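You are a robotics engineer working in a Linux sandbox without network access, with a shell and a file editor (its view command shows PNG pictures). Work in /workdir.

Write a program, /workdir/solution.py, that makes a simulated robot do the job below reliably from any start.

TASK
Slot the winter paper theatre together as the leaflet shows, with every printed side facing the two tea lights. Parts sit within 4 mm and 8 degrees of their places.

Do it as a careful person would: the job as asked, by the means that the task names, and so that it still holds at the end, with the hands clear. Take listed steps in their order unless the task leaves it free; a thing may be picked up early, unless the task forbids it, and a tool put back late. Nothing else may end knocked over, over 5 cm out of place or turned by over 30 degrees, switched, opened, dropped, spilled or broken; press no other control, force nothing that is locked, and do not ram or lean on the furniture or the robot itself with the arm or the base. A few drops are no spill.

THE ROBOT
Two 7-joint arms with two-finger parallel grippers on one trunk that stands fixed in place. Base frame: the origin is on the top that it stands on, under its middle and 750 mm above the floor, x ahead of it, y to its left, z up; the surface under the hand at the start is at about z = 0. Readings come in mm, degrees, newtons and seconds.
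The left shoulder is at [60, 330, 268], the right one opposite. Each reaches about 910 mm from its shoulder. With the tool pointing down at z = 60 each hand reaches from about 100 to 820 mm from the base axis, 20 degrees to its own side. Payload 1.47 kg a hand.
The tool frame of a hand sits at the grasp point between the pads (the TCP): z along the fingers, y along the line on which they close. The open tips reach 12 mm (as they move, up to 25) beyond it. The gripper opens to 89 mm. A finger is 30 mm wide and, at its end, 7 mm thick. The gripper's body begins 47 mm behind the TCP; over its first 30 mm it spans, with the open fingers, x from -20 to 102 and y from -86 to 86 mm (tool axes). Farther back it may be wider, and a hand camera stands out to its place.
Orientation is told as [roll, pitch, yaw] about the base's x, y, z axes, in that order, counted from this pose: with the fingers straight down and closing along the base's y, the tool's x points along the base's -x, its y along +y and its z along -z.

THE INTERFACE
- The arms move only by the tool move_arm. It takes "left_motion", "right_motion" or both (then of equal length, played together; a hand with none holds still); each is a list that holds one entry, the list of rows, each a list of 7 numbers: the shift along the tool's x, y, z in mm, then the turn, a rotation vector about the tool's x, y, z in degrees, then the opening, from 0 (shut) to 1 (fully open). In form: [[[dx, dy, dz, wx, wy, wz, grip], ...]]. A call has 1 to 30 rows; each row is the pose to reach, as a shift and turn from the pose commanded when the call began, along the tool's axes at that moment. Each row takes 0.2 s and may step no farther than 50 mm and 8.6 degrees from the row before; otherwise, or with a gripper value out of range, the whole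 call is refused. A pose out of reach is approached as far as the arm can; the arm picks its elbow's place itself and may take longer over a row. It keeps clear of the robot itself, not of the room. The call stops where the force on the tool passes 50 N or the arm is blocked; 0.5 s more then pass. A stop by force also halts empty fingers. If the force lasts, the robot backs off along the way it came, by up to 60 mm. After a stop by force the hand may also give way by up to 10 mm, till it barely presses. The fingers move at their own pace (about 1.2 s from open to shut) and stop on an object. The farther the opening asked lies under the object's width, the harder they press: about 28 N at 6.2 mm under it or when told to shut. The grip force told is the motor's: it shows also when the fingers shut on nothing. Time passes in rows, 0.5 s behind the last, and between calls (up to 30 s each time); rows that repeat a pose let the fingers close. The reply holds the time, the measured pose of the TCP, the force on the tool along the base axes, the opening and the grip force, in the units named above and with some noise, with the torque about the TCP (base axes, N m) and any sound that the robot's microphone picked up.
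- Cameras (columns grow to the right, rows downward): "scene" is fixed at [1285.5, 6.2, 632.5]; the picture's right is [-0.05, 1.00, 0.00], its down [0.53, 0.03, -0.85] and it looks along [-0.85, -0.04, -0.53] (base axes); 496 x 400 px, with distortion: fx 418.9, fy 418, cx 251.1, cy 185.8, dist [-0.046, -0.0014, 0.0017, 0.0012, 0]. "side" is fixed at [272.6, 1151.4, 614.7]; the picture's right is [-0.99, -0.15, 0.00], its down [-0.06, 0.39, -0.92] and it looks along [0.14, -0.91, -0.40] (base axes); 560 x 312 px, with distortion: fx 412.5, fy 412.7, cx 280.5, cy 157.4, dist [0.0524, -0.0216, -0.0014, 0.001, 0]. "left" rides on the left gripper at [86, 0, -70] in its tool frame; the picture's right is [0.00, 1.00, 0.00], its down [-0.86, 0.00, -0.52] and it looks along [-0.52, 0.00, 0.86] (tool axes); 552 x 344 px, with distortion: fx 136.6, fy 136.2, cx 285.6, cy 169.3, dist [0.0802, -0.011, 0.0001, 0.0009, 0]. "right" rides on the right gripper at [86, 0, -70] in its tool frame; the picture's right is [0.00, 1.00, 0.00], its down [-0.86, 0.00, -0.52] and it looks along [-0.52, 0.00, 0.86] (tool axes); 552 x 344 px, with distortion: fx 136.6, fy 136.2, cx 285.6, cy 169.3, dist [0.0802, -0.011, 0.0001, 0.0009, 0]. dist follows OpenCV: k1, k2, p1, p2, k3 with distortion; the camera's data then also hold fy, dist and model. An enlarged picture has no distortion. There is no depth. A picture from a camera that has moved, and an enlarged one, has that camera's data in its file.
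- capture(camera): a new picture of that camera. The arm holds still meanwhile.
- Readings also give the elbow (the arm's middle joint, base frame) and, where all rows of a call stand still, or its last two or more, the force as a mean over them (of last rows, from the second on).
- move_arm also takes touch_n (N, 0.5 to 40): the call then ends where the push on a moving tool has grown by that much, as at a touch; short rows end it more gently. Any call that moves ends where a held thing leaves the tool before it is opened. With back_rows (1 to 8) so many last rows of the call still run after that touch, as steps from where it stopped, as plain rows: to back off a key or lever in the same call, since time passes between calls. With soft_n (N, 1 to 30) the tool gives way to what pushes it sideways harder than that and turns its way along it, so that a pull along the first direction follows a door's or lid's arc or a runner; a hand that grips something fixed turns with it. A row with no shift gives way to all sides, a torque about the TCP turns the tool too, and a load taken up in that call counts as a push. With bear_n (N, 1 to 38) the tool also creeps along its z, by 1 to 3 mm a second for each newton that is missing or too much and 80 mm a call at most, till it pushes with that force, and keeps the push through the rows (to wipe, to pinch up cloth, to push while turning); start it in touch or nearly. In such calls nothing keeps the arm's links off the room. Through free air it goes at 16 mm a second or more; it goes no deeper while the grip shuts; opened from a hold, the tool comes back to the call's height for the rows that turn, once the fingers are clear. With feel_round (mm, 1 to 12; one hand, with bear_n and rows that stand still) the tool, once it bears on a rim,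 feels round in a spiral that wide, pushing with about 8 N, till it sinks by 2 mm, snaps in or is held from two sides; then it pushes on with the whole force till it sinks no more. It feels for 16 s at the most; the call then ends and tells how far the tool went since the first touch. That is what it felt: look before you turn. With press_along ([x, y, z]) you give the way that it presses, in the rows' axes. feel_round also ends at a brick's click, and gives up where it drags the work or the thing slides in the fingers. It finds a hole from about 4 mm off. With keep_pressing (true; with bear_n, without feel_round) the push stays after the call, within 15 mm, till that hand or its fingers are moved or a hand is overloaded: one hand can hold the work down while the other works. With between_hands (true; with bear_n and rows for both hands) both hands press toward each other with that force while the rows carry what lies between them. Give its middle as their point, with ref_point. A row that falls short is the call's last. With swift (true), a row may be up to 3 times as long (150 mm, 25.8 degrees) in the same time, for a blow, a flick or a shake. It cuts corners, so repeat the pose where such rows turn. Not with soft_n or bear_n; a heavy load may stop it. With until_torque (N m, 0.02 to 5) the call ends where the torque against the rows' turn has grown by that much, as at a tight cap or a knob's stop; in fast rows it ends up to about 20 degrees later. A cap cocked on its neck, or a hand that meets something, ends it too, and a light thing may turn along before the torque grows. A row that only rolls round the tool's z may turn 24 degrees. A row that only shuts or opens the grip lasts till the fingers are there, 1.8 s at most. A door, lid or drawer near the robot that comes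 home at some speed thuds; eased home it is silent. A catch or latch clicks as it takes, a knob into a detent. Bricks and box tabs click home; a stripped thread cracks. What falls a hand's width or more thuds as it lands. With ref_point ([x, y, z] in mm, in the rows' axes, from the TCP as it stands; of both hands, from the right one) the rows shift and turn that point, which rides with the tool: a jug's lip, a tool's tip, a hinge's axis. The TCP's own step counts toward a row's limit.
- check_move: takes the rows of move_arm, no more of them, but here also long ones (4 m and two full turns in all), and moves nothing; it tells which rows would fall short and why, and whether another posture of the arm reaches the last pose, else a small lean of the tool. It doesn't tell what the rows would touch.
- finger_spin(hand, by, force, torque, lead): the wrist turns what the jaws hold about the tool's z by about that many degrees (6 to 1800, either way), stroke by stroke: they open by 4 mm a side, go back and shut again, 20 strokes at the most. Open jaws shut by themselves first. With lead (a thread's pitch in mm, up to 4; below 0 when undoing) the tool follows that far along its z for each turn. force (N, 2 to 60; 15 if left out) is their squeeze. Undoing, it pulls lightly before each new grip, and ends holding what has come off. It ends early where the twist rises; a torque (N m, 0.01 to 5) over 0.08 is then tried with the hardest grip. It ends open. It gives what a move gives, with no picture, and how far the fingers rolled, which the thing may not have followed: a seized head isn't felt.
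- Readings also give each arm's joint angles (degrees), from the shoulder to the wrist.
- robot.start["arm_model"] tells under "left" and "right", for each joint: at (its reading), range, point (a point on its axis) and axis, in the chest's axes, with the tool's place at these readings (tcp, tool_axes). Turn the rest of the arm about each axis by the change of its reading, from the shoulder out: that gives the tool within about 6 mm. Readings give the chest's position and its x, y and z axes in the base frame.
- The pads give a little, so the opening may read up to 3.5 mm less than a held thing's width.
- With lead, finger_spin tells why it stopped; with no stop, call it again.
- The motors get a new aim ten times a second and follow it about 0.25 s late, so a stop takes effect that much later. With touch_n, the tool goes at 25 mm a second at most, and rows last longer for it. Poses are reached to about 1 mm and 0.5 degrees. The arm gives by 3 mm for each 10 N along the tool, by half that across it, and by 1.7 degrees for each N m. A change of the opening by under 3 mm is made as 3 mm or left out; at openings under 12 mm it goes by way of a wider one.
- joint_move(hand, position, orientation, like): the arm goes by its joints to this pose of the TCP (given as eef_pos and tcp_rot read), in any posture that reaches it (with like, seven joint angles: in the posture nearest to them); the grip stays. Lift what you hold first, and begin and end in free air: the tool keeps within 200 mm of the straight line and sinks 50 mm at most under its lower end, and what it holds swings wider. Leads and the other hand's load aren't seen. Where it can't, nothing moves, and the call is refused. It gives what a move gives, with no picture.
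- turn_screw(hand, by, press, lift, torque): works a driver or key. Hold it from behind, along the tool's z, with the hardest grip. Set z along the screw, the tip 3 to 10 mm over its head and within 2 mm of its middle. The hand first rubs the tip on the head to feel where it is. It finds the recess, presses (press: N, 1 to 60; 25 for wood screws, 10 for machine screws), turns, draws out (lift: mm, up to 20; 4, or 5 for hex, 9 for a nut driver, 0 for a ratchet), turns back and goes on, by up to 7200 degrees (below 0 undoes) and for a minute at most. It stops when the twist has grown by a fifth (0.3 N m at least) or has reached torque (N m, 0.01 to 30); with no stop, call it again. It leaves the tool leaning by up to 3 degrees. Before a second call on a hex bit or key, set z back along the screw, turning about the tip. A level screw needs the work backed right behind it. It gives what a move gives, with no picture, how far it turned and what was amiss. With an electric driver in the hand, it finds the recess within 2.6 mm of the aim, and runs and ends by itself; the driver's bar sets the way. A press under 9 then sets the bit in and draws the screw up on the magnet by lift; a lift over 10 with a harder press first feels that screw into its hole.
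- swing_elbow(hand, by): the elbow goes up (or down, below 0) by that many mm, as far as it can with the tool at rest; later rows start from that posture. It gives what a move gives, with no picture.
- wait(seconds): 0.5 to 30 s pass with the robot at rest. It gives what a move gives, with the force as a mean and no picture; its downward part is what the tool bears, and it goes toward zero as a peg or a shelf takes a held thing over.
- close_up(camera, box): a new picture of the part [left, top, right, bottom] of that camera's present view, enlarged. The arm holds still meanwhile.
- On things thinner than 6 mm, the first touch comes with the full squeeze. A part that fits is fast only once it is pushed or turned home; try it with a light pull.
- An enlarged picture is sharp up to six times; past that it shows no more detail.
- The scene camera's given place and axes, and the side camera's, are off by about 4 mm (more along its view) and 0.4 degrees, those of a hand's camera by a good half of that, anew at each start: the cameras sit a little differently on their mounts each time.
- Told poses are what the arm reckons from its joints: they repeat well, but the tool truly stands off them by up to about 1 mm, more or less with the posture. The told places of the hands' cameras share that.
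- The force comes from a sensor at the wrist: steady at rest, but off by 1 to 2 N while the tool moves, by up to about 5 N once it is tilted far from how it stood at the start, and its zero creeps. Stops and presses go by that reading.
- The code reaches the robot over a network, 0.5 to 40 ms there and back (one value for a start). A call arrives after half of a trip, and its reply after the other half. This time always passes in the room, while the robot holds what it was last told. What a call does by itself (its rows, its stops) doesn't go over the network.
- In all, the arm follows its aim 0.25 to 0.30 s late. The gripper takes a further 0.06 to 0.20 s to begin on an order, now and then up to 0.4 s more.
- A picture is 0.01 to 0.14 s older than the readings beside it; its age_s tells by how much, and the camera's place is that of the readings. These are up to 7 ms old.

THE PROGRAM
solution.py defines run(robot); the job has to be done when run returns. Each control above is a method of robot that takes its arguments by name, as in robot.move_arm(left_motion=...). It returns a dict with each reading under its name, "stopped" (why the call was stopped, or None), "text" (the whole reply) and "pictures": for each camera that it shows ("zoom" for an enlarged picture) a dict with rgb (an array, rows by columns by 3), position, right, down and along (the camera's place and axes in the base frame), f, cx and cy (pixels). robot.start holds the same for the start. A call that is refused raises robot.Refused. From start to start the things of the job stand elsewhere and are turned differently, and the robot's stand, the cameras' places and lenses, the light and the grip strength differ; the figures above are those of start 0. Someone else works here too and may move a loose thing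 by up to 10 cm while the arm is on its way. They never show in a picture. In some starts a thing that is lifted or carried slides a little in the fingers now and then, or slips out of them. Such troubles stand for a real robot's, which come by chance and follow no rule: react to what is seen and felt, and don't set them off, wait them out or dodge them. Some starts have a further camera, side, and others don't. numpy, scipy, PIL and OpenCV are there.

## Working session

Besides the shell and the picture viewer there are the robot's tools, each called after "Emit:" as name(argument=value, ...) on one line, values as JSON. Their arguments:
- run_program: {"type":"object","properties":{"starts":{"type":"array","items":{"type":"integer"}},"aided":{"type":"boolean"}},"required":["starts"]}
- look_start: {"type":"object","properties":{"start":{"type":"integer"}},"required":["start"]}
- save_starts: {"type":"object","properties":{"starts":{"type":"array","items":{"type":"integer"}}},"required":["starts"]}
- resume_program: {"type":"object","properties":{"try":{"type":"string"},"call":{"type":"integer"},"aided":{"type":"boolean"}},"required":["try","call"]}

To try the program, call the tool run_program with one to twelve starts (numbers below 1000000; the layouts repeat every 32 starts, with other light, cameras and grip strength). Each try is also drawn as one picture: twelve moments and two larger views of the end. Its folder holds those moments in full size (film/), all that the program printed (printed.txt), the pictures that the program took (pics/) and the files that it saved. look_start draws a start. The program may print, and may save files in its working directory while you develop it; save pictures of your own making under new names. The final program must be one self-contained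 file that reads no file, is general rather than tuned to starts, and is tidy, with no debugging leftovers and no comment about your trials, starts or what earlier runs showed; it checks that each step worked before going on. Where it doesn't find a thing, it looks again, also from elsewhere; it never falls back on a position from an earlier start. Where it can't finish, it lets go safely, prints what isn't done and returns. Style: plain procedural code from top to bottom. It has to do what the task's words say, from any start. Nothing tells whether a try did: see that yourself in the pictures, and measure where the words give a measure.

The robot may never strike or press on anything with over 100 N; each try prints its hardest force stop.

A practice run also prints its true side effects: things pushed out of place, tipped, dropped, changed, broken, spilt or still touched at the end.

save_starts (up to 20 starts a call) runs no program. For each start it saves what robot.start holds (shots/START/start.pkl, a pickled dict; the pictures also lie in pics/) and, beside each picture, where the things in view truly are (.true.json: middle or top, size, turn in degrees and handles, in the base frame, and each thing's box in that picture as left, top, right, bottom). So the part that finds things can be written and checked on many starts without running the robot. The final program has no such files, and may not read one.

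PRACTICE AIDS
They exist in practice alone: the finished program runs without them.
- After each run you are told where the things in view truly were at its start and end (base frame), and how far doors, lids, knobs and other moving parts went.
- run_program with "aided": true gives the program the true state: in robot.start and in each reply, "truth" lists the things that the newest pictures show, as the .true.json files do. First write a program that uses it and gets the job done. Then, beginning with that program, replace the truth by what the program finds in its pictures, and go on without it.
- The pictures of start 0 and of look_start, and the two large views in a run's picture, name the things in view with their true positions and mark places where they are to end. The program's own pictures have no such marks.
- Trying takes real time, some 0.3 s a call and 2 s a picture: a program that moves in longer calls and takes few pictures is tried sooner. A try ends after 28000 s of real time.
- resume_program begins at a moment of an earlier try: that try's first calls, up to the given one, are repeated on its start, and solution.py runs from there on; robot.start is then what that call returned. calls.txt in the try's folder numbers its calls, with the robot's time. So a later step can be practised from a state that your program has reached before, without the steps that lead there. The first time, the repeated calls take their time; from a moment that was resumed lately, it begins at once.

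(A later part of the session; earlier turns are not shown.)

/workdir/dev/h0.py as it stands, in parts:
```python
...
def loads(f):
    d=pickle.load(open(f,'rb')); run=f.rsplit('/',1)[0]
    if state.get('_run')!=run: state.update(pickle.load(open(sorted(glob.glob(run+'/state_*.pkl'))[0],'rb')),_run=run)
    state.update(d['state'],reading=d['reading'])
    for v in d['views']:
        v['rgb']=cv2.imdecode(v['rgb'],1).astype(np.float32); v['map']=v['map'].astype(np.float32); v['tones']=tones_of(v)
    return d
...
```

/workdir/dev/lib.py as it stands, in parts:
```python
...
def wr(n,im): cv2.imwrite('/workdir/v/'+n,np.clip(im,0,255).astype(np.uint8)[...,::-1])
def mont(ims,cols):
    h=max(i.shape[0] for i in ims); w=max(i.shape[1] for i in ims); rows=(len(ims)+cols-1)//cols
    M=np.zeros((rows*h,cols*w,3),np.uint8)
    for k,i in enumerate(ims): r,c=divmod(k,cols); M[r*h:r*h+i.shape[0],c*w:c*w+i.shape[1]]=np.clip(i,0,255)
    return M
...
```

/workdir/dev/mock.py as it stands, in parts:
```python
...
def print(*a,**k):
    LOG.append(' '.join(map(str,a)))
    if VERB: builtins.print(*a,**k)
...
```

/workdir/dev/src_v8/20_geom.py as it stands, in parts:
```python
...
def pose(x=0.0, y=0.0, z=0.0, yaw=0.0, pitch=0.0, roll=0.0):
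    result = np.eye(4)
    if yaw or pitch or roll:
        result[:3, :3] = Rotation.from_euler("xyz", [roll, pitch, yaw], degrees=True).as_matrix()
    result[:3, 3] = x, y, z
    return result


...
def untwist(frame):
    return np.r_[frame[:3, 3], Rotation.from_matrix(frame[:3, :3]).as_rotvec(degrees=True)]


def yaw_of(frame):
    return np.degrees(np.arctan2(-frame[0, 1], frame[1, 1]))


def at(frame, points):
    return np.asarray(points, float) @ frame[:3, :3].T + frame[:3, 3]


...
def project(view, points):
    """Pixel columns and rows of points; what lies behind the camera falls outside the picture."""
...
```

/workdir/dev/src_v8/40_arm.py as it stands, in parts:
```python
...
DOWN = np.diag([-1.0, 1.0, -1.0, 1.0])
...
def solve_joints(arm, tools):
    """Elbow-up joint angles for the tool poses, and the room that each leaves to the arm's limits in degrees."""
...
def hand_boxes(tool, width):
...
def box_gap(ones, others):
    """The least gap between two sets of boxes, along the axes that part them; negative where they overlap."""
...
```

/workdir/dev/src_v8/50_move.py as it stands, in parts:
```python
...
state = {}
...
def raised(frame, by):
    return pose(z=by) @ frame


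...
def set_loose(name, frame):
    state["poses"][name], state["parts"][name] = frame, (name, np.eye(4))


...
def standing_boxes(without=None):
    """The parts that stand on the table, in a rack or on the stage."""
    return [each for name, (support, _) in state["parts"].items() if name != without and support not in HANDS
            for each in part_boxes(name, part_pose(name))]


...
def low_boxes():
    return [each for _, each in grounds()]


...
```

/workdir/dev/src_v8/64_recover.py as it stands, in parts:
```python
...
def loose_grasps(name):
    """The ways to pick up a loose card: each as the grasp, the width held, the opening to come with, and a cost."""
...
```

```bash
cd /workdir && for s in 163 181; do echo "#### $s"; awk '/== first tea/,0' runs/050_start$s/log.txt | cut -c1-220; done
```

```text
#### 163
 563 == first tea light call 563 t 919.4
 563 first tea light left merit 13 grasp [ -0. -12.  34.  12. -12.  89.]
 570    measure first tea light [1.   0.36 2.16] 0.85 48
 572    measure first tea light [-0.13  0.06  0.  ] 0.85 48
 575    gripped [-0.1  0.4 -0.   0.2  0.2  0.4] 35.3 13.3
 578    [ lifted [ 0.5 -0.7 -0.9] yaw 136 tilt 0 ] w 35.3 call 578
 580 INJECT first tea light [489. 354.  77.]
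 582 Slipped out of the fingers: the first tea light.
 586    light first tea light [463. 333.   3.] 0.68
 586 first tea light right merit 27 grasp [ -0. -11.  36.  22. -22.  88.]
 593    measure first tea light [-0.58  0.25 -0.04] 0.74 48
 595    measure first tea light [0.27 0.01 0.02] 0.58 48
 598    gripped [ 0.1 -0.8  0.2  0.1 -0.1 -0.1] 35.3 12.7
 601    [ lifted [ 0.4  1.6 -0.8] yaw -13 tilt 0 ] w 35.3 call 601
 601    deliver first tea light right stage [-62. -70.] [[19.]]
 602    refused
 606    measure stage [-0.21  0.01 -0.2   0.04] z 0.05 0.97 225 225
 609    measure stage [ 0.58  0.76 -0.01 -0.06] z 0.04 0.59 291 291
 611    [ near [-0.4  1.2 -1.2] yaw -14 tilt 0 ] w 35.3 call 611
 613    bore 0.9
 613    lowered [-1.4  0.6 -0.3  0.2 -0.1  0.2] short 0.9 [-0.8, 0.5, 4.1]
 615    [ placed [-0.2  1.8  0.5] yaw -13 tilt 0 ] w 45.6 call 615
 618    leans nights:1.7/2 hill:1.4/2 forest:2.3/2 icicle:2.0/3 curtai:1.8/2 firstc:4.1/0 second:4.4/0 starcr:3.7/0
 619    measure stage [ 0.68  1.25 -0.12 -0.17] z -0.08 0.97 225 225
 620    measure first tea light [-0.23 -0.3   0.09] 0.8 48
 620 == second tea light call 620 t 1014.1
 620 second tea light left merit 25 grasp [ -0. -12.  35.  16. -16.  89.]
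 627    measure second tea light [-0.33  1.83  2.11] 0.89 48
 629    measure second tea light [-0.23  0.   -0.02] 0.82 48
 632    gripped [ 0.8  0.5 -0.2 -0.  -0.1  0.2] 35.6 13.1
 635    [ lifted [-0.9  0.  -0.7] yaw -51 tilt 0 ] w 35.6 call 635
 637 INJECT second tea light [565. 182. 180.]
 639 Slipped out of the fingers: the second tea light.
 643    light second tea light [679. 223.   3.] 0.26
 646    light second tea light [679. 225.   3.] 0.25
 649    light second tea light [679. 225.   3.] 0.23
 652    light second tea light [678. 224.   3.] 0.31
 655    light second tea light [680. 224.   3.] 0.27
 658    light second tea light [680. 224.   3.] 0.26
 661    light second tea light [510.  99.   3.] 0.36
 664    light second tea light [663. -86.   3.] 0.27
 667    light second tea light [267. -40.   3.] 0.34
 672    light second tea light [ 545. -190.    3.] 0.12
 675    light second tea light [ 617. -584.    3.] 0.22
 678    light second tea light [ 326. -541.    3.] 0.13
 692    fallen second tea light [681. 199.  24. -79.  69.  72.] 95 1.27
 692    stand up second tea light 12.0 -37.5 0.0 52.0 figure rack
 697    gripped 36.1
 702    measure figure rack [ 0.3   0.57 -0.26  0.1 ] z 0.8 0.55 202 202
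 704    measure figure rack [-0.25  0.23 -0.07  0.03] z 0.74 0.47 178 178
 706    [ near [-1.6 -0.8  7.8] yaw 153 tilt 4 ] w 36.1 call 706
 707    lowered [2.9 0.5 3.9 0.4 0.1 0.1] short -4.9 [-0.1, 0.5, 0.3]
 708    [ stuck [-1.2 -1.1  7.7] yaw 152 tilt 4 ] w 36.1 call 708
 711    leans nights:1.7/2 hill:1.4/2 forest:2.3/2 icicle:2.0/3 curtai:1.8/2 firstc:3.9/0 second:4.6/0 starcr:3.7/0
 711    deliver second tea light left figure rack [ 0.  31.5] [[8.]]
 714    measure figure rack [-0.11 -0.75  0.01  0.08] z 0.75 0.3 194 194
 717    recognise figure rack [0. 2. 1.] 0.86
 717    measure figure rack [ 0.12 -0.31  0.01  0.04] z 0.75 0.97 240 240
 720    measure figure rack [ 0.04 -0.87  0.04  0.08] z 0.79 0.3 194 194
 722    measure figure rack [-0.15 -0.56  0.24  0.03] z 0.99 0.55 172 172
 724    [ near [-1.5 -0.3  7.4] yaw 153 tilt 4 ] w 36.1 call 724
 725    lowered [ 2.4  0.5  4.4 -0.3 -0.1  0.2] short -4.9 [-0.3, 1.2, 0.4]
 726    [ stuck [-0.7 -0.4  7.4] yaw 153 tilt 4 ] w 36.1 call 726
 729    leans nights:1.7/2 hill:1.4/2 forest:2.3/2 icicle:2.0/3 curtai:1.8/2 firstc:3.9/0 second:4.6/0 starcr:3.7/0
 729    deliver second tea light left figure rack [ 0.  31.5] [[8.]]
 732    measure figure rack [ 0.06 -0.37 -0.24  0.08] z 0.76 0.3 194 194
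 735    recognise figure rack [1. 2. 1.] 0.86
 735    measure figure rack [ 0.09 -0.13 -0.05  0.09] z 0.95 0.95 240 240
 738    measure figure rack [-0.22 -0.72 -0.3  -0.05] z 0.64 0.3 194 194
 740    measure figure rack [-0.36 -0.58  0.12 -0.07] z 1.07 0.55 171 171
 742    [ near [-0.9 -0.7  7.7] yaw 153 tilt 4 ] w 36.1 call 742
 743    lowered [ 2.7  0.4  3.7 -0.  -0.  -0. ] short -4.6 [0.0, 1.3, 0.5]
 744    [ stuck [-1.  -0.4  8. ] yaw 153 tilt 4 ] w 36.1 call 744
 747    leans nights:1.7/2 hill:1.4/2 forest:2.3/2 icicle:2.0/3 curtai:1.8/2 firstc:3.9/0 second:4.6/0 starcr:3.7/0
 747    deliver second tea light left figure rack [ 0.  31.5] [[8.]]
 750    measure figure rack [ 0.29 -0.17 -0.36  0.05] z 0.71 0.3 194 194
 753    recognise figure rack [2. 1. 2.] 0.85
 753    measure figure rack [ 0.11 -0.01 -0.28  0.1 ] z 0.79 0.97 240 240
 756    measure figure rack [-0.15 -0.66  0.03  0.03] z 0.82 0.31 195 195
 758    measure figure rack [-0.33 -0.93  0.2   0.02] z 0.99 0.54 171 171
 760    [ near [-1.4 -0.5  7.6] yaw 153 tilt 4 ] w 36.1 call 760
 761    lowered [ 2.9 -0.   4.1  0.1 -0.   0.2] short -5.0 [-0.1, 1.0, -0.2]
 762    [ stuck [-1.  -0.2  7.5] yaw 153 tilt 4 ] w 36.1 call 762
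 765    leans nights:1.7/2 hill:1.4/2 forest:2.3/2 icicle:2.0/3 curtai:1.8/2 firstc:3.9/0 second:4.6/0 starcr:3.7/0
 765    deliver second tea light left figure rack [ 0.  31.5] [[8.]]
 768    measure figure rack [ 0.01  0.01 -0.2  -0.04] z 0.78 0.3 194 194
 771    recognise figure rack [2. 2. 1.] 0.86
 771    measure figure rack [-0.06  0.03 -0.15  0.04] z 0.84 0.97 240 240
 774    measure figure rack [-0.18 -0.66 -0.05 -0.01] z 0.78 0.3 194 194
 776    measure figure rack [-0.51 -0.41 -0.03  0.01] z 0.81 0.55 172 172
 778    [ near [-1.5 -0.9  7.6] yaw 152 tilt 4 ] w 36.1 call 778
 779    lowered [3.2 0.1 3.4 0.1 0.1 0.1] short -4.7 [-0.4, 1.5, -0.2]
 780    [ stuck [-0.7 -0.   7.4] yaw 153 tilt 4 ] w 36.1 call 780
 783    leans nights:1.7/2 hill:1.4/2 forest:2.3/2 icicle:2.0/3 curtai:1.8/2 firstc:3.9/0 second:4.6/0 starcr:3.7/0
 783    deliver second tea light left figure rack [ 0.  31.5] [[8.]]
 786    measure figure rack [ 0.27 -0.22 -0.08  0.03] z 0.73 0.3 194 194
 789    recognise figure rack [1. 2. 1.] 0.87
 789    measure figure rack [-0.1  -0.24  0.08  0.02] z 0.89 0.97 240 240
 792    measure figure rack [-0.12 -0.85 -0.09  0.01] z 0.8 0.31 195 195
 794    measure figure rack [-0.47 -0.59  0.2   0.  ] z 1.09 0.56 173 173
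 796    [ near [-0.9  0.1  7.1] yaw 153 tilt 4 ] w 36.1 call 796
 797    lowered [ 2.8 -0.2  4.4  0.3  0.1  0.1] short -5.2 [0.0, 1.4, -0.1]
 798    [ stuck [-1.2 -0.7  7.7] yaw 153 tilt 4 ] w 36.1 call 798
 801    leans nights:1.7/2 hill:1.4/2 forest:2.3/2 icicle:2.0/3 curtai:1.8/2 firstc:3.9/0 second:4.6/0 starcr:3.7/0
 801 UNFINISHED the second tea light cannot be set down
 807 Stopped: the second tea light cannot be set down. Not yet in place: second tea light.
 810 FINALE t 1353.8 calls 810 seen 14 worst 4.6 odd {'first comb': ([-0.3, 3.9, 0.0], 0, -90.0), 'second comb': ([-0.3, 4.6, 0.0], 0, -90.0), 'star crest': ([0.1, 3.7, 0.5], 0, 0.0)} ['the second tea light cannot be set
#### 181
 526 == first tea light call 526 t 859.6
 526 first tea light right merit 28 grasp [ -0. -12.  35.  16. -16.  89.]
 530    measure first tea light [-0.13 -0.59  0.59] 0.83 48
 532    measure first tea light [ 0.15 -0.09 -0.01] 0.87 48
 535    gripped [-0.  -0.3 -0.1  0.1 -0.1  0.1] 35.6 10.6
 538    [ lifted [ 0.   1.1 -1. ] yaw -103 tilt 0 ] w 35.6 call 538
 540 INJECT first tea light [540.   8. 121.]
 542 Slipped out of the fingers: the first tea light.
 550    light first tea light [496.   1.   3.] 0.26
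 553    light first tea light [497.   0.   3.] 0.24
 559    light first tea light [497.   1.   3.] 0.25
 562    light first tea light [496.  -0.   3.] 0.22
 569    light first tea light [496.  -4.   3.] 0.23
 572    light first tea light [497.   0.   3.] 0.17
 578    light first tea light [ 554. -117.    3.] 0.39
 581    light first tea light [ 445. -293.    3.] 0.33
 584    light first tea light [ 534. -103.    3.] 0.3
 587    light first tea light [ 623. -789.    3.] 0.24
 590    light first tea light [ 674. -783.    3.] 0.25
 593    light first tea light [ 551. -784.    3.] 0.24
 609    fallen first tea light [501. -25.  24. -80.  63.  78.] 91 1.33
 609    stand up first tea light 10.0 67.5 0.0 79.0 figure rack
 615    gripped 36.9
 620    measure figure rack [ 0.63  0.34 -1.15  0.03] z -0.21 0.96 134 134
 622    measure figure rack [ 0.02 -0.07  0.02 -0.01] z -0.2 0.96 143 143
 624    [ near [-2.2  0.6  6.7] yaw 80 tilt 14 ] w 36.9 call 624
 625    lowered [-1.4 -0.5  1.4  0.1  0.  -0.1] short -1.9 [0.2, 0.6, 1.6]
 627    [ placed [1.9 0.8 0.7] yaw 89 tilt 0 ] w 46.8 call 627
 630    leans nights:-0.8/0 hill:-0.8/0 forest:-0.8/0 icicle:-0.8/0 curtai:-0.8/0 firstc:-0.7/0 second:-0.4/0 starcr:-0.3/0
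 631    measure figure rack [-0.15 -0.05  0.15 -0.01] z -0.04 0.96 134 134
 632    measure first tea light [-2.87  0.92  0.02] 0.89 48
 632    NOT IN PLACE first tea light
 639    light first tea light [514. 120.   3.] 0.74
 639 first tea light right merit 28 grasp [ -0. -12.  35.  16. -16.  89.]
 647    measure first tea light [ 0.21  0.53 -0.02] 0.85 48
 649    measure first tea light [ 2.71 -6.01  0.03] 0.05 48
 668    fallen first tea light [481.  55.  15.   0.   0.  90.] 0 1.58
 668    stand up first tea light 14.0 0.0 0.0 99.0 figure rack
 674    gripped 36.0
 679    measure figure rack [ 0.23 -0.34  0.65  0.01] z 0.6 0.97 195 195
 681    measure figure rack [-0.06 -0.02  0.06 -0.03] z 0.66 0.92 168 168
 683    [ near [-0.2  0.4  6.7] yaw -50 tilt 0 ] w 36.0 call 683
 684    lowered [-0.2  0.1  5.2  0.  -0.  -0. ] short -5.2 [-0.2, -1.1, -1.0]
 685    [ stuck [ 0.4 -0.2  6. ] yaw -50 tilt 0 ] w 36.0 call 685
 688    leans nights:-0.8/0 hill:-0.8/0 forest:-0.8/0 icicle:-0.8/0 curtai:-0.8/0 firstc:-0.7/0 second:-0.4/0 starcr:-0.3/0
 688    deliver first tea light left figure rack [-35.  -23.5] [[14.]]
 691    measure figure rack [ 0.08  0.16 -0.12  0.01] z 0.54 0.97 194 194
 693    measure figure rack [-0.22  0.14 -0.15  0.  ] z 0.4 0.92 167 167
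 695    [ near [0.7 0.6 5.9] yaw -50 tilt 0 ] w 36.0 call 695
 696    lowered [-0.6  0.2  4.3  0.  -0.  -0. ] short -4.3 [-0.3, -0.9, -1.3]
 697    [ stuck [-0.1  0.   6.4] yaw -50 tilt 0 ] w 36.0 call 697
 700    leans nights:-0.8/0 hill:-0.8/0 forest:-0.8/0 icicle:-0.8/0 curtai:-0.8/0 firstc:-0.7/0 second:-0.4/0 starcr:-0.3/0
 700    deliver first tea light left figure rack [-35.  -23.5] [[14.]]
 703    measure figure rack [ 0.07 -0.25  0.27 -0.  ] z 0.66 0.97 194 194
 705    measure figure rack [-0.03  0.23 -0.18 -0.01] z 0.48 0.92 168 168
 707    [ near [0.8 0.1 6.7] yaw -50 tilt 0 ] w 36.0 call 707
 708    lowered [ 0.1 -0.   4.1 -0.  -0.  -0. ] short -4.1 [-0.3, -0.9, -1.1]
 709    [ stuck [0.6 0.2 6.1] yaw -50 tilt 0 ] w 36.0 call 709
 712    leans nights:-0.8/0 hill:-0.8/0 forest:-0.8/0 icicle:-0.8/0 curtai:-0.8/0 firstc:-0.7/0 second:-0.4/0 starcr:-0.3/0
 712    deliver first tea light left figure rack [-35.  -23.5] [[14.]]
 715    measure figure rack [ 0.09 -0.22  0.27  0.02] z 0.75 0.97 195 195
 717    measure figure rack [-0.04  0.16 -0.16 -0.  ] z 0.59 0.92 167 167
 719    [ near [-0.2 -0.2  6.7] yaw -50 tilt 0 ] w 36.0 call 719
 720    lowered [ 0.1  0.2  4.4 -0.  -0.  -0. ] short -4.4 [-0.2, -0.8, -0.8]
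 721    [ stuck [-0.3  0.2  6.3] yaw -50 tilt 0 ] w 36.0 call 721
 724    leans nights:-0.8/0 hill:-0.8/0 forest:-0.8/0 icicle:-0.8/0 curtai:-0.8/0 firstc:-0.7/0 second:-0.4/0 starcr:-0.3/0
 724    deliver first tea light left figure rack [-35.  -23.5] [[14.]]
 727    measure figure rack [-0.09 -0.   -0.13 -0.02] z 0.46 0.97 194 194
 729    measure figure rack [-0.02  0.02  0.02  0.  ] z 0.48 0.93 166 166
 731    [ near [0.1 0.4 6.4] yaw -50 tilt 0 ] w 36.0 call 731
 732    lowered [ 0.   0.2  4.4 -0.  -0.  -0. ] short -4.4 [-0.2, -1.1, -0.9]
 733    [ stuck [ 0.5 -0.1  6.4] yaw -50 tilt 0 ] w 36.0 call 733
 736    leans nights:-0.8/0 hill:-0.8/0 forest:-0.8/0 icicle:-0.8/0 curtai:-0.8/0 firstc:-0.7/0 second:-0.4/0 starcr:-0.3/0
 736    deliver first tea light left figure rack [-35.  -23.5] [[14.]]
 739    measure figure rack [0.14 0.02 0.13 0.03] z 0.61 0.97 194 194
 741    measure figure rack [-0.07 -0.15 -0.11 -0.03] z 0.49 0.93 166 166
 743    [ near [ 0.5 -0.1  6.4] yaw -50 tilt 0 ] w 36.0 call 743
 744    lowered [ 0.   0.1  4.7 -0.  -0.  -0. ] short -4.7 [-0.2, -1.1, -0.9]
 745    [ stuck [-0.4  0.2  6.7] yaw -50 tilt 0 ] w 36.0 call 745
 748    leans nights:-0.8/0 hill:-0.8/0 forest:-0.8/0 icicle:-0.8/0 curtai:-0.8/0 firstc:-0.7/0 second:-0.4/0 starcr:-0.3/0
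 748 UNFINISHED the first tea light cannot be set down
 754 Stopped: the first tea light cannot be set down. Not yet in place: first tea light, second tea light.
 758 FINALE t 1294.3 calls 758 seen 13 worst 1.2 odd {} ['the first tea light cannot be set down']
```

```bash
cd /workdir && for s in 161; do echo "#### $s"; awk '/== second tea/,0' runs/050_start$s/log.txt | cut -c1-220; done; echo; awk '/== second tea/,0' runs/050_start170/log.txt | cut -c1-220 | head -50
```

```text
#### 161
 752 == second tea light call 752 t 1267.8
 752 second tea light left merit 14 grasp [ -0. -12.  35.  16. -16.  89.]
 759    measure second tea light [-0.14  1.96 -1.13] 0.86 48
 761    measure second tea light [-0.04  0.12  0.01] 0.8 48
 764    gripped [ 0.4  0.7 -0.2  0.1 -0.1  0.1] 35.3 8.4
 767    [ lifted [ 0.3 -1.  -0.1] yaw 63 tilt 0 ] w 35.3 call 767
 772 INJECT second tea light [624.  23. 163.]
 774 Slipped out of the fingers: the second tea light.
 778    light second tea light [451. -41.   3.] 0.49
 781    light second tea light [ 695. -116.    3.] 0.54
 781 second tea light right merit 28 grasp [ -0. -12.  35.  16. -16.  89.]
 788    measure second tea light [ 2.52 10.16  0.01] 0.16 48
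 806    fallen second tea light [627.  21. 129. 108.  91. -49.] 131 1.17
 806    stand up second tea light -105.0 -52.5 6.0 -5.0 stage
 806 UNFINISHED the second tea light lies where no hand can take it
 811    measure stage [ 0.27 -0.93 -0.58 -0.02] z -0.07 0.96 146 146
 813    measure stage [ 0.04  0.06  0.07 -0.02] z 0.0 0.95 147 147
 815    lean moon crest [-0.5  2. ] 0.66
 816    leans nights:0.6/0 hill:0.8/0 forest:-0.3/0 icicle:-0.1/0 curtai:0.1/0 firstc:0.1/0 second:0.4/0 starcr:0.1/0
 820    measure stage [-0.36 -0.    0.1  -0.05] z 0.1 0.91 168 168
 822    measure stage [ 0.19 -0.01 -0.34  0.04] z -0.24 0.92 167 167
 824    lean star crest [0. 0.] 0.3
 825    leans nights:0.6/0 hill:0.8/0 forest:-0.3/0 icicle:-0.1/0 curtai:0.1/0 firstc:0.1/0 second:0.4/0 starcr:0.1/0
 825 The theatre is put together.
 829 FINALE t 1402.6 calls 829 seen 14 worst 1.0 odd {} ['the second tea light lies where no hand can take it']

 670 == second tea light call 670 t 1151.6
 670 second tea light left merit 28 grasp [ -0. -12.  35.  16. -16.  89.]
 677    measure second tea light [-0.68 -0.09  0.28] 0.84 48
 679    measure second tea light [-0.13  0.06 -0.01] 0.86 48
 682    gripped [-0.7 -0.3 -0.6 -0.2 -0.3  0.2] 35.6 9.8
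 685    [ lifted [ 0.  -0.4 -0.6] yaw -150 tilt 0 ] w 35.6 call 685
 687 INJECT second tea light [550. 274. 138.]
 689 Slipped out of the fingers: the second tea light.
 693    light second tea light [581. 288.   3.] 0.33
 696    light second tea light [580. 289.   3.] 0.27
 699    light second tea light [579. 291.   3.] 0.32
 702    light second tea light [580. 291.   3.] 0.33
 705    light second tea light [579. 291.   3.] 0.36
 708    light second tea light [577. 290.   3.] 0.36
 711    light second tea light [578. 289.   3.] 0.33
 714    light second tea light [248. 132.   3.] 0.32
 720    light second tea light [525. 292.   3.] 0.27
 723    light second tea light [683.  -8.   3.] 0.14
 726    light second tea light [ 564. -436.    3.] 0.22
 729    light second tea light [ 687. -437.    3.] 0.26
 744    fallen second tea light [589. 269.  13. -66.  42. 101.] 67 0.6
 756    fallen second tea light [ 520.  198.  127.  100.   10. -138.] 72 0.65
 768    fallen second tea light [510. 229. 136. 129.  44. -83.] 114 0.64
 768    stand up second tea light 2.0 -60.0 -6.0 22.0 figure rack
 773    gripped 31.6
 778    light second tea light [485.  58.   3.] 0.39
 781    light second tea light [579. 288.   3.] 0.28
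 784    light second tea light [482.  57.   3.] 0.41
 787    light second tea light [579. 290.   3.] 0.35
 790    light second tea light [578. 290.   3.] 0.35
 793    light second tea light [580. 291.   3.] 0.35
 796    light second tea light [578. 288.   3.] 0.34
 799    light second tea light [247. 132.   3.] 0.34
 805    light second tea light [698. 135.   3.] 0.25
 808    light second tea light [288. 123.   3.] 0.14
 811    light second tea light [ 533. -439.    3.] 0.21
 814    light second tea light [ 592. -438.    3.] 0.24
 829    fallen second tea light [ 509.  152.  133.  126.   28. -102.] 102 0.6
 841    fallen second tea light [522. 158. 128. -95.   4. 148.] 65 0.61
 857    fallen second tea light [517. 203. 138. 144.  19. -92.] 115 0.59
 857    stand up second tea light 11.0 45.0 0.0 79.0 figure rack
 862    gripped 31.6
 867    light second tea light [496. 269.   3.] 0.34
 870    light second tea light [483. 278.   3.] 0.33
 876    light second tea light [697. 134.   3.] 0.21
 882    light second tea light [579. 291.   3.] 0.36
 885    light second tea light [578. 290.   3.] 0.36
 888    light second tea light [581. 290.   3.] 0.37
 891    light second tea light [578. 288.   3.] 0.32
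 894    light second tea light [247. 132.   3.] 0.33
```

```bash
cd /workdir && grep -n -E "ease|places|shift|recognise|==" runs/050_start191/log.txt | head -30 | cut -c1-200; awk '/== hill/,/== forest/' runs/050_start191/log.txt | cut -c1-200; ls runs/050_start170/ | grep fallen
```

```text
6:  17    recognise panel rack [-22.   6.   2.] 0.48
8:  23    recognise figure rack [5. 3. 4.] 0.73
10:  29    recognise stage [  -5.    4. -178.] 0.96
44:  83    ease [40 29 29 40 28 28 29 29 29 29 28 19 29 18 29 29 29 24 12 34 17 -3]
45:  83    places [(np.float64(1.74), 0.0, 32.0, 0.0), (np.float64(1.73), 0.0, 32.0, -22.0), (np.float64(1.73), 0.0, 32.0, -11.0), (np.float64(1.71), -23.0, 23.0, 0.0)] 10
46:  83    shift stage right [-81. -70.  38.   0.   0.  90.] 38.0 [ 0. 32.  0.  0. -0.  0.]
49:  97    recognise stage [-8. 78. -0.] 0.93
51:  97    ease [40 29 29 40 29 29 29 29 29 29 29 19 29 18 29 21 29 34 29 24 27 37 28 28]
52:  97 == cottage call 97 t 201.3
66: 127 == deer call 127 t 252.7
81: 155 == fox call 155 t 292.3
96: 183 == snowman call 183 t 334.7
110: 213 == night sky call 213 t 379.1
124: 241 == hill call 241 t 423.4
132: 266 == forest call 266 t 467.4
146: 295 == icicles call 295 t 537.9
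175: 350 == curtain call 350 t 666.5
189: 379 == first comb call 379 t 714.6
1019:1882    recognise stage [ 0. -8. 89.] 0.59
 241 == hill call 241 t 423.4
 241 hill right merit 28 grasp [  0.   0. 117.   0.   0.   0.]
 246    measure panel rack [ 0.25 -0.05  0.65  0.01] z 0.83 0.86 209 209
 248    measure panel rack [ 0.31  0.05 -0.47  0.04] z 0.36 0.7 95 95
 251    gripped [-0.3  0.1  0.6 -0.2  0.3  0.1] 2.9 20.5
 253 Slipped out of the fingers: the hill.
 266    found hill [ 614. -575.   15.   12.   10.   79.] 0.59 4
 266 UNFINISHED the hill lies where no hand can take it
 266 == forest call 266 t 467.4
s0605_fallen_first_tea_light.pkl
s0744_fallen_second_tea_light.pkl
s0756_fallen_second_tea_light.pkl
s0768_fallen_second_tea_light.pkl
s0829_fallen_second_tea_light.pkl
s0841_fallen_second_tea_light.pkl
s0857_fallen_second_tea_light.pkl
s0924_fallen_second_tea_light.pkl
s0942_fallen_second_tea_light.pkl
s0958_fallen_second_tea_light.pkl
s1025_fallen_second_tea_light.pkl
s1041_fallen_second_tea_light.pkl
s1057_fallen_second_tea_light.pkl
s1124_fallen_second_tea_light.pkl
s1136_fallen_second_tea_light.pkl
s1152_fallen_second_tea_light.pkl
s1219_fallen_second_tea_light.pkl
s1237_fallen_second_tea_light.pkl
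s1253_fallen_second_tea_light.pkl
```

```bash
cd /workdir && ls runs/050_start191/ | grep -E "^s0" | head; cat dev/s2.py; cat dev/n5.py; cat src/25_look.py | head -80
```

```text
s0266_found_hill.jpg
s0266_found_hill.pkl
s0329_held_icicles.jpg
s0329_held_icicles.pkl
s0421_held_first_comb.jpg
s0421_held_first_comb.pkl
s0453_held_first_comb.jpg
s0453_held_first_comb.pkl
s0473_found_first_comb.jpg
s0473_found_first_comb.pkl
exec(open('/workdir/dev/h0.py').read())
class Stop(Exception): pass
def set_grip(*a): raise Stop
for f in sys.argv[1:]:
    d=loads(f); name=d['name']; set_loose(name,settled(name,d['frame'])); t=time.time()
    try: pick_up(name,d['views'],[])
    except Stop: pass
    except Unfinished as e: print(e)
    print(f[5:],round(time.time()-t))
exec(open('/workdir/dev/h0.py').read())
import itertools
ims=[]
for f in sorted(glob.glob('/workdir/runs/040_start3/s0*fallen*.pkl')):
    d=loads(f); S=d['views']
    spot={'s0072':([512,92,20],130),'s0090':([512,92,20],200),'s0108':([512,92,20],320),'s0171':([509,210,20],130),'s0282':([620,143,20],130),'s0294':([620,143,20],200),'s0308':([620,143,20],320)}[f.split('/')[-1][:5]]
    t0=time.time(); s,F=find_light(S,d['name'],np.array(spot[0],float),spot[1]); c=at(F,[0,0,17.5])
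    t=min([t for t in d['truth'] if 'light' in t['name']],key=lambda t:norm(c-t['centre']))
    print(f[-34:-20],(c-t['centre']).round(),f"tilt {np.degrees(np.arccos(F[2,2])):.0f} s {s:.2f} {time.time()-t0:.0f}s")

LEAFLET_LEAN = pose(z=4, roll=-30)

# The wooden plates of the racks, in which the cards stand: middle (x, y) and half sizes.
PLATES = {"figure rack": [(0, 0, 85, 95)], "panel rack": [(0, 0, 83, 100), (136, 0, 30, 80)]}
# The trays that carry them: middle (x, y) and half sizes.
TRAYS = {"figure rack": (20, -44, 135, 155), "panel rack": (42, 18, 135, 155)}

# Colours as log(red / green), log(blue / green) and log(green), each less that of the table top: mean and spread.
COLOURS = {
    "white": ((0.0, 0.01, 0.1), (0.035, 0.045, 0.22)),
    "blue": ((-0.1, 0.13, -0.05), (0.045, 0.06, 0.25)),
    "lilac": ((0.01, 0.12, 0.0), (0.035, 0.045, 0.2)),
    "wood": ((0.13, -0.26, -0.12), (0.06, 0.11, 0.25)),
    "flame": ((0.05, -0.27, 0.0), (0.04, 0.1, 0.2)),
    "navy": ((-0.2, 0.55, -1.3), (0.2, 0.25, 0.6)),
}

# Where each thing shows a colour, in its own frame: (colour, weight, points). A weight below 0 forbids the colour.
MARKS = {
    "stage": [
        ("blue", 0.6, grid(span(84, 28), span(90, 30), [18])),
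        ("blue", -0.6, np.r_[grid([-116, 116], span(90, 30), [0]), grid(span(90, 30), [-121, 121], [0])])],
    "figure rack": [
        ("wood", 0.5, grid(span(76, 38), [-87, -50, 5, 55, 88], [13])),
        ("lilac", 0.3, np.r_[grid([-100, 100, 130], span(90, 45), [5]), grid(span(90, 45), [-110, -175], [5])]),
        ("white", 0.2, np.r_[grid([-135, 165], span(90, 45) - 40, [0]), grid(span(90, 45), [-212, 128], [0])])],
    "panel rack": [
        ("wood", 0.4, np.r_[grid([-79, 79], [-94, -60, -20, 20, 60, 94], [13]), grid([136], span(70, 20), [13])]),
        ("lilac", 0.4, np.r_[grid(span(110, 37) + 45, [-118, 122, 155], [5]), grid([95], span(90, 45), [5])]),
        ("white", 0.2, np.r_[grid([-108, 198], span(120, 40) + 20, [0]), grid(span(90, 45) + 45, [-150, 190], [0])])],
    "leaflet": [
        ("white", 0.7, at(LEAFLET_LEAN, np.r_[grid(span(200, 100), [0], [28, 50, 115, 140, 200, 235]),
                                              grid([-150, -50, 50, 150], [0], [5, 172]),
                                              grid([100, 150, 195], [0], [290])])),
        ("white", -0.7, at(LEAFLET_LEAN, grid([-162, -138, -62, -38, 38, 62, 138, 162], [0],
                                              [35, 55, 120, 140, 207, 225])))],
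    "tea light": [("flame", 0.5, ring(1.5, 25, 4)), ("white", 1.0, ring(12, 19, 12))],
}
NIGHT_SKY_MARK = ("navy", 0.25, grid(span(60, 20), [80], [92, 108]))

# The tones in which each thing shows, lit or in shade: mean, and the spreads of the colour and of the brightness.
WHITE, DARK, WAX = (0, 0.04, 0.05, 0.025, 0.22), (0.02, 0.11, -1.4, 0.05, 0.45), (0, 0, 0.1, 0.02, 0.18)
PAINTS = {
    "table": [(0, 0, 0, 0.015, 0.07), (0.005, -0.01, -0.25, 0.02, 0.25)],
    "stage": [(-0.09, 0.15, -0.17, 0.02, 0.2), DARK],
    "tray": [(0.02, 0.145, -0.17, 0.02, 0.2)],
    "wood": [(0.14, -0.24, -0.2, 0.045, 0.22), (0.2, -0.3, -1.0, 0.1, 0.5)],
    "paper": [(0, 0, 0.1, 0.02, 0.15), WHITE, (0, 0, -0.7, 0.3, 0.6)],
    "robot": [WHITE, (0, 0.04, -1.3, 0.08, 0.7)],
    "cottage": [(0.1, -0.56, -0.15, 0.08, 0.3), (0.29, -0.8, -0.85, 0.08, 0.3), WHITE],
    "deer": [(0.42, -0.35, -0.8, 0.07, 0.3), (0.47, -0.37, -1.45, 0.07, 0.3)],
    "fox": [(0.5, -0.6, -0.5, 0.09, 0.3), (0.75, -0.58, -1.55, 0.11, 0.4)],
    "snowman": [WHITE, DARK],
    "night sky": [(-0.16, 0.53, -1.3, 0.1, 0.35)],
    "hill": [(-0.19, 0.17, -0.15, 0.035, 0.3), (-0.25, 0.19, -1.0, 0.06, 0.35)],
    "forest": [(-0.43, -0.28, -0.6, 0.09, 0.4), (-0.4, -0.22, -1.6, 0.1, 0.4)],
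    "icicles": [WHITE],
    "curtain": [(0.83, 0, -1.05, 0.12, 0.35), (1.05, -0.03, -1.6, 0.13, 0.35)],
    "moon crest": [(0.01, 0.05, -0.2, 0.022, 0.28), (0.02, -0.12, 0.05, 0.04, 0.22)],
    "star crest": [(0.16, -0.66, -0.2, 0.08, 0.3), (0.32, -0.8, -1.0, 0.08, 0.3)],
    "sleigh": [(-0.75, 0.04, -0.45, 0.17, 0.3), (-0.55, -0.07, -1.3, 0.14, 0.3)],
    **dict.fromkeys(COMBS, [DARK]),
    **dict.fromkeys(LIGHTS, [WAX, WAX, (0.05, 0, -0.45, 0.03, 0.2), (0.05, -0.3, 0.05, 0.05, 0.2)]),
}

# Where the outline hardly tells the front from the back, the print does: its spots (x, z), whether they are brighter
# (1) or darker (-1) than the card, and a step (x, z) that leads from a spot to plain card on either side.
PRINTS = {
    "cottage": (grid([-6.5], [16, 22, 28]), -1, (7, 0)),
    "snowman": (grid([-2, 0, 2], [34.3]), -1, (0, 3.5)),
    "night sky": (polygon(4.4, 57.7, 57, 62.7, 43.3, 55.7, 14.9, 81.6, 33.5, 47.5, -3, 55, -25.8, 74.8), 1, (0, 4.5)),
    "forest": (grid([-54, 54], [31.5, 49.5, 67.5]), 1, (0, 4)),
    "curtain": (grid(span(60, 30), [15.3, 100.5]), 1, (0, 3)),
    "star crest": (grid([-48, -36, -24, -12, 12, 24, 36, 48], [8.8]), -1, (0, 4)),
}
```

View /workdir/runs/050_start191/s0266_found_hill.jpg

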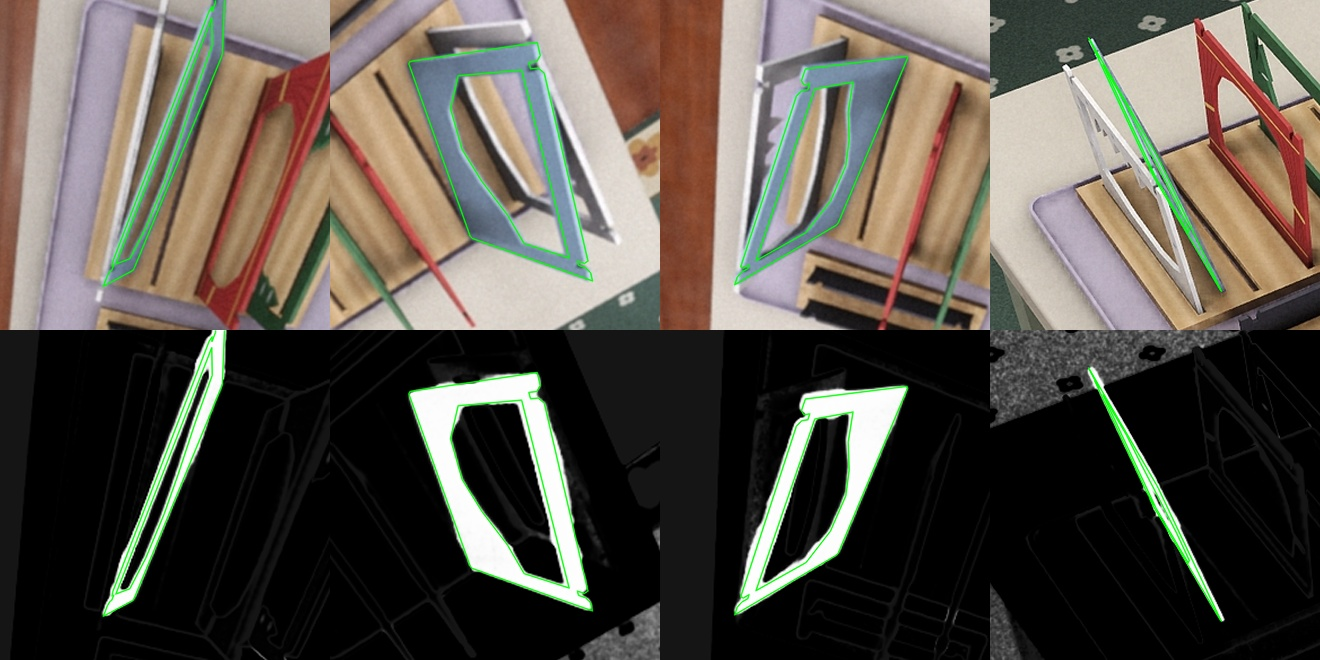

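```bash
cd /workdir && cat dev/h0.py; cat > dev/r1.py <<'EOF'
exec(open('/workdir/dev/h0.py').read())
d=loads('/workdir/runs/050_start191/s0266_found_hill.pkl'); name='hill'; set_loose(name,d['frame']); F=d['frame']; R=state['poses']['panel rack']
print('rack',R[:3,3],yaw_of(R)); print('corners in rack',at(inv(R)@F,[[-75,0,0],[75,0,0],[75,0,112],[-75,0,112]]).round(1))
ways=[w for w in loose_grasps(name) if (F@w[0])[2,2]<-.4 and w[1]==3]
out=[]
for g,w,o,c in ways:
    T=F@g; J,room=solve_joints(state['arms']['right'],[T,raised(T@pose(z=-45),80)]); b=hand_boxes(T,o); loose=standing_boxes(name)+low_boxes()
    out.append((box_gap(b[4:],loose),box_gap(b[:4],loose),room.min(),o,c,*untwist(g@DOWN)))
out=np.array(out); print(out[np.argsort(-out[:,0])][:25].round(1))
EOF
python dev/r1.py
```

```text
exec(open('/workdir/dev/lib.py').read())
def loads(f):
    d=pickle.load(open(f,'rb')); run=f.rsplit('/',1)[0]
    if state.get('_run')!=run: state.update(pickle.load(open(sorted(glob.glob(run+'/state_*.pkl'))[0],'rb')),_run=run)
    state.update(d['state'],reading=d['reading'])
    for v in d['views']:
        v['rgb']=cv2.imdecode(v['rgb'],1).astype(np.float32); v['map']=v['map'].astype(np.float32); v['tones']=tones_of(v)
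    return d
def overlay(v,name,F,im=None,size=330):
    im=(v['rgb'] if im is None else im); c=at(F,[0,0,CARDS[name]['height']/2]); u,w=[float(a[0]) for a in project(v,c[None])]
    r=(max(CARDS[name]['width'],CARDS[name]['height'])*.62+15)*v['f']/at(inv(v['pose']),c)[2]; s=size/2/r
    M=np.array([[s,0,size/2-u*s],[0,s,size/2-w*s]]); out=cv2.warpAffine(np.clip(im,0,255).astype(np.uint8),M,(size,size),flags=cv2.INTER_CUBIC)
    for C in SHAPES[name]:
        P=np.c_[project(v,at(F,np.insert(C,1,0,1)))]; cv2.polylines(out,[np.int32((P@M[:,:2].T+M[:,2])*8)],True,(255,0,255) if facing(v,F[None])[0]>0 else (0,255,0),1,cv2.LINE_AA,3)
    return out
rack [ 565.48 -566.46    0.36] 88.21329469373859
corners in rack [[-80.9 -36.9  15.1]
 [ 67.3 -59.8  14.5]
 [ 63.6 -87.2 123. ]
 [-84.7 -64.2 123.6]]
[[  13.6   -9.9 -100.6   10.    20.   -94.6    0.    41.3    0.   -60.     0. ]
 [  13.6   33.9 -100.7   10.    20.   -94.6    0.    41.3  -90.    -0.   155.9]
 [  12.9    7.1 -103.1   10.    18.9  -94.8    0.    58.8    0.   -60.     0. ]
 [  12.9   39.4 -103.1   10.    18.9  -94.8    0.    58.8  -90.    -0.   155.9]
 [  12.6   -9.9 -100.6   16.    17.   -94.6    0.    41.3    0.   -60.     0. ]
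 [  12.6   33.9 -100.7   16.    17.   -94.6    0.    41.3  -90.    -0.   155.9]
 [  11.7   31.4  -99.1   10.    17.2  -90.2    0.    38.8  -90.    -0.   155.9]
 [  11.7  -12.3  -99.    10.    17.2  -90.2    0.    38.8    0.   -60.     0. ]
 [  11.4    9.6  -46.    10.    14.   -84.2    0.    51.9  -46.6   -0.   173.9]
 [  11.4    9.6  -46.    10.    14.   -84.2    0.    51.9    0.   -30.     0. ]
 [  11.4   16.3  -99.4   10.    18.   -89.2    0.    60.5    0.   -30.     0. ]
 [  11.4   16.3 -101.9   10.    18.   -89.2    0.    60.5  -46.6   -0.   173.9]
 [  11.2    7.1 -103.1   16.    15.9  -94.8    0.    58.8    0.   -60.     0. ]
 [  11.2   39.3 -103.1   16.    15.9  -94.8    0.    58.8  -90.    -0.   155.9]
 [  10.7  -12.3  -99.    16.    14.2  -90.2    0.    38.8    0.   -60.     0. ]
 [  10.7   31.4  -99.1   16.    14.2  -90.2    0.    38.8  -90.    -0.   155.9]
 [   9.8   24.  -105.7   10.    17.8  -95.1    0.    76.3    0.   -60.     0. ]
 [   9.8   43.8 -105.8   10.    17.8  -95.1    0.    76.3  -90.    -0.   155.9]
 [   9.3    4.6 -101.8   10.    16.1  -90.5    0.    56.3    0.   -60.     0. ]
 [   9.3   35.  -101.9   10.    16.1  -90.5    0.    56.3  -90.    -0.   155.9]
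 [   9.3    1.2 -100.5   10.    12.4  -84.5    0.    52.8    0.   -60.     0. ]
 [   9.3   28.9 -100.5   10.    12.4  -84.5    0.    52.8  -90.    -0.   155.9]
 [   9.2   -3.7 -145.9   10.    12.4  -75.8    0.    47.8    0.   -60.     0. ]
 [   9.2   20.2 -143.5   10.    12.4  -75.8    0.    47.8  -90.    -0.   155.9]
 [   8.8   21.6 -104.6   10.    15.1  -90.8    0.    73.8    0.   -60.     0. ]]
```

```bash
cd /workdir && cat > dev/r2.py <<'EOF'
exec(open('/workdir/dev/h0.py').read())
d=loads(sys.argv[1]); S=d['views']; c=np.array(eval(sys.argv[2]),float); ims=[]
print([t for t in d['truth'] if 'light' in t['name']])
for im in (lambda v:v['rgb'],lambda v:255*v['map'][...,[0,0,0]]):
  for v in S:
    u,w=[float(a[0]) for a in project(v,c[None])]; r=70*v['f']/at(inv(v['pose']),c)[2]; s=160/r
    ims.append(cv2.warpAffine(np.clip(im(v),0,255).astype(np.uint8),np.array([[s,0,160-u*s],[0,s,160-w*s]]),(320,320),flags=cv2.INTER_CUBIC))
wr('r2.png',mont(ims,len(S)))
EOF
python dev/r2.py /workdir/runs/050_start170/s0744_fallen_second_tea_light.pkl 583,282,18
```

```text
[{'name': 'battery tea light', 'centre': [459.0, 229.0, 30.0], 'size': [37.0, 37.0, 35.0], 'yaw': 37.0, 'tilt': 0, 'foot_top_z': [12.0, 47.0]}, {'name': 'battery tea light', 'centre': [583.0, 282.0, 18.0], 'size': [37.0, 37.0, 35.0], 'yaw': -155.0, 'tilt': 92, 'foot_top_z': [-7.0, 43.0]}]
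```

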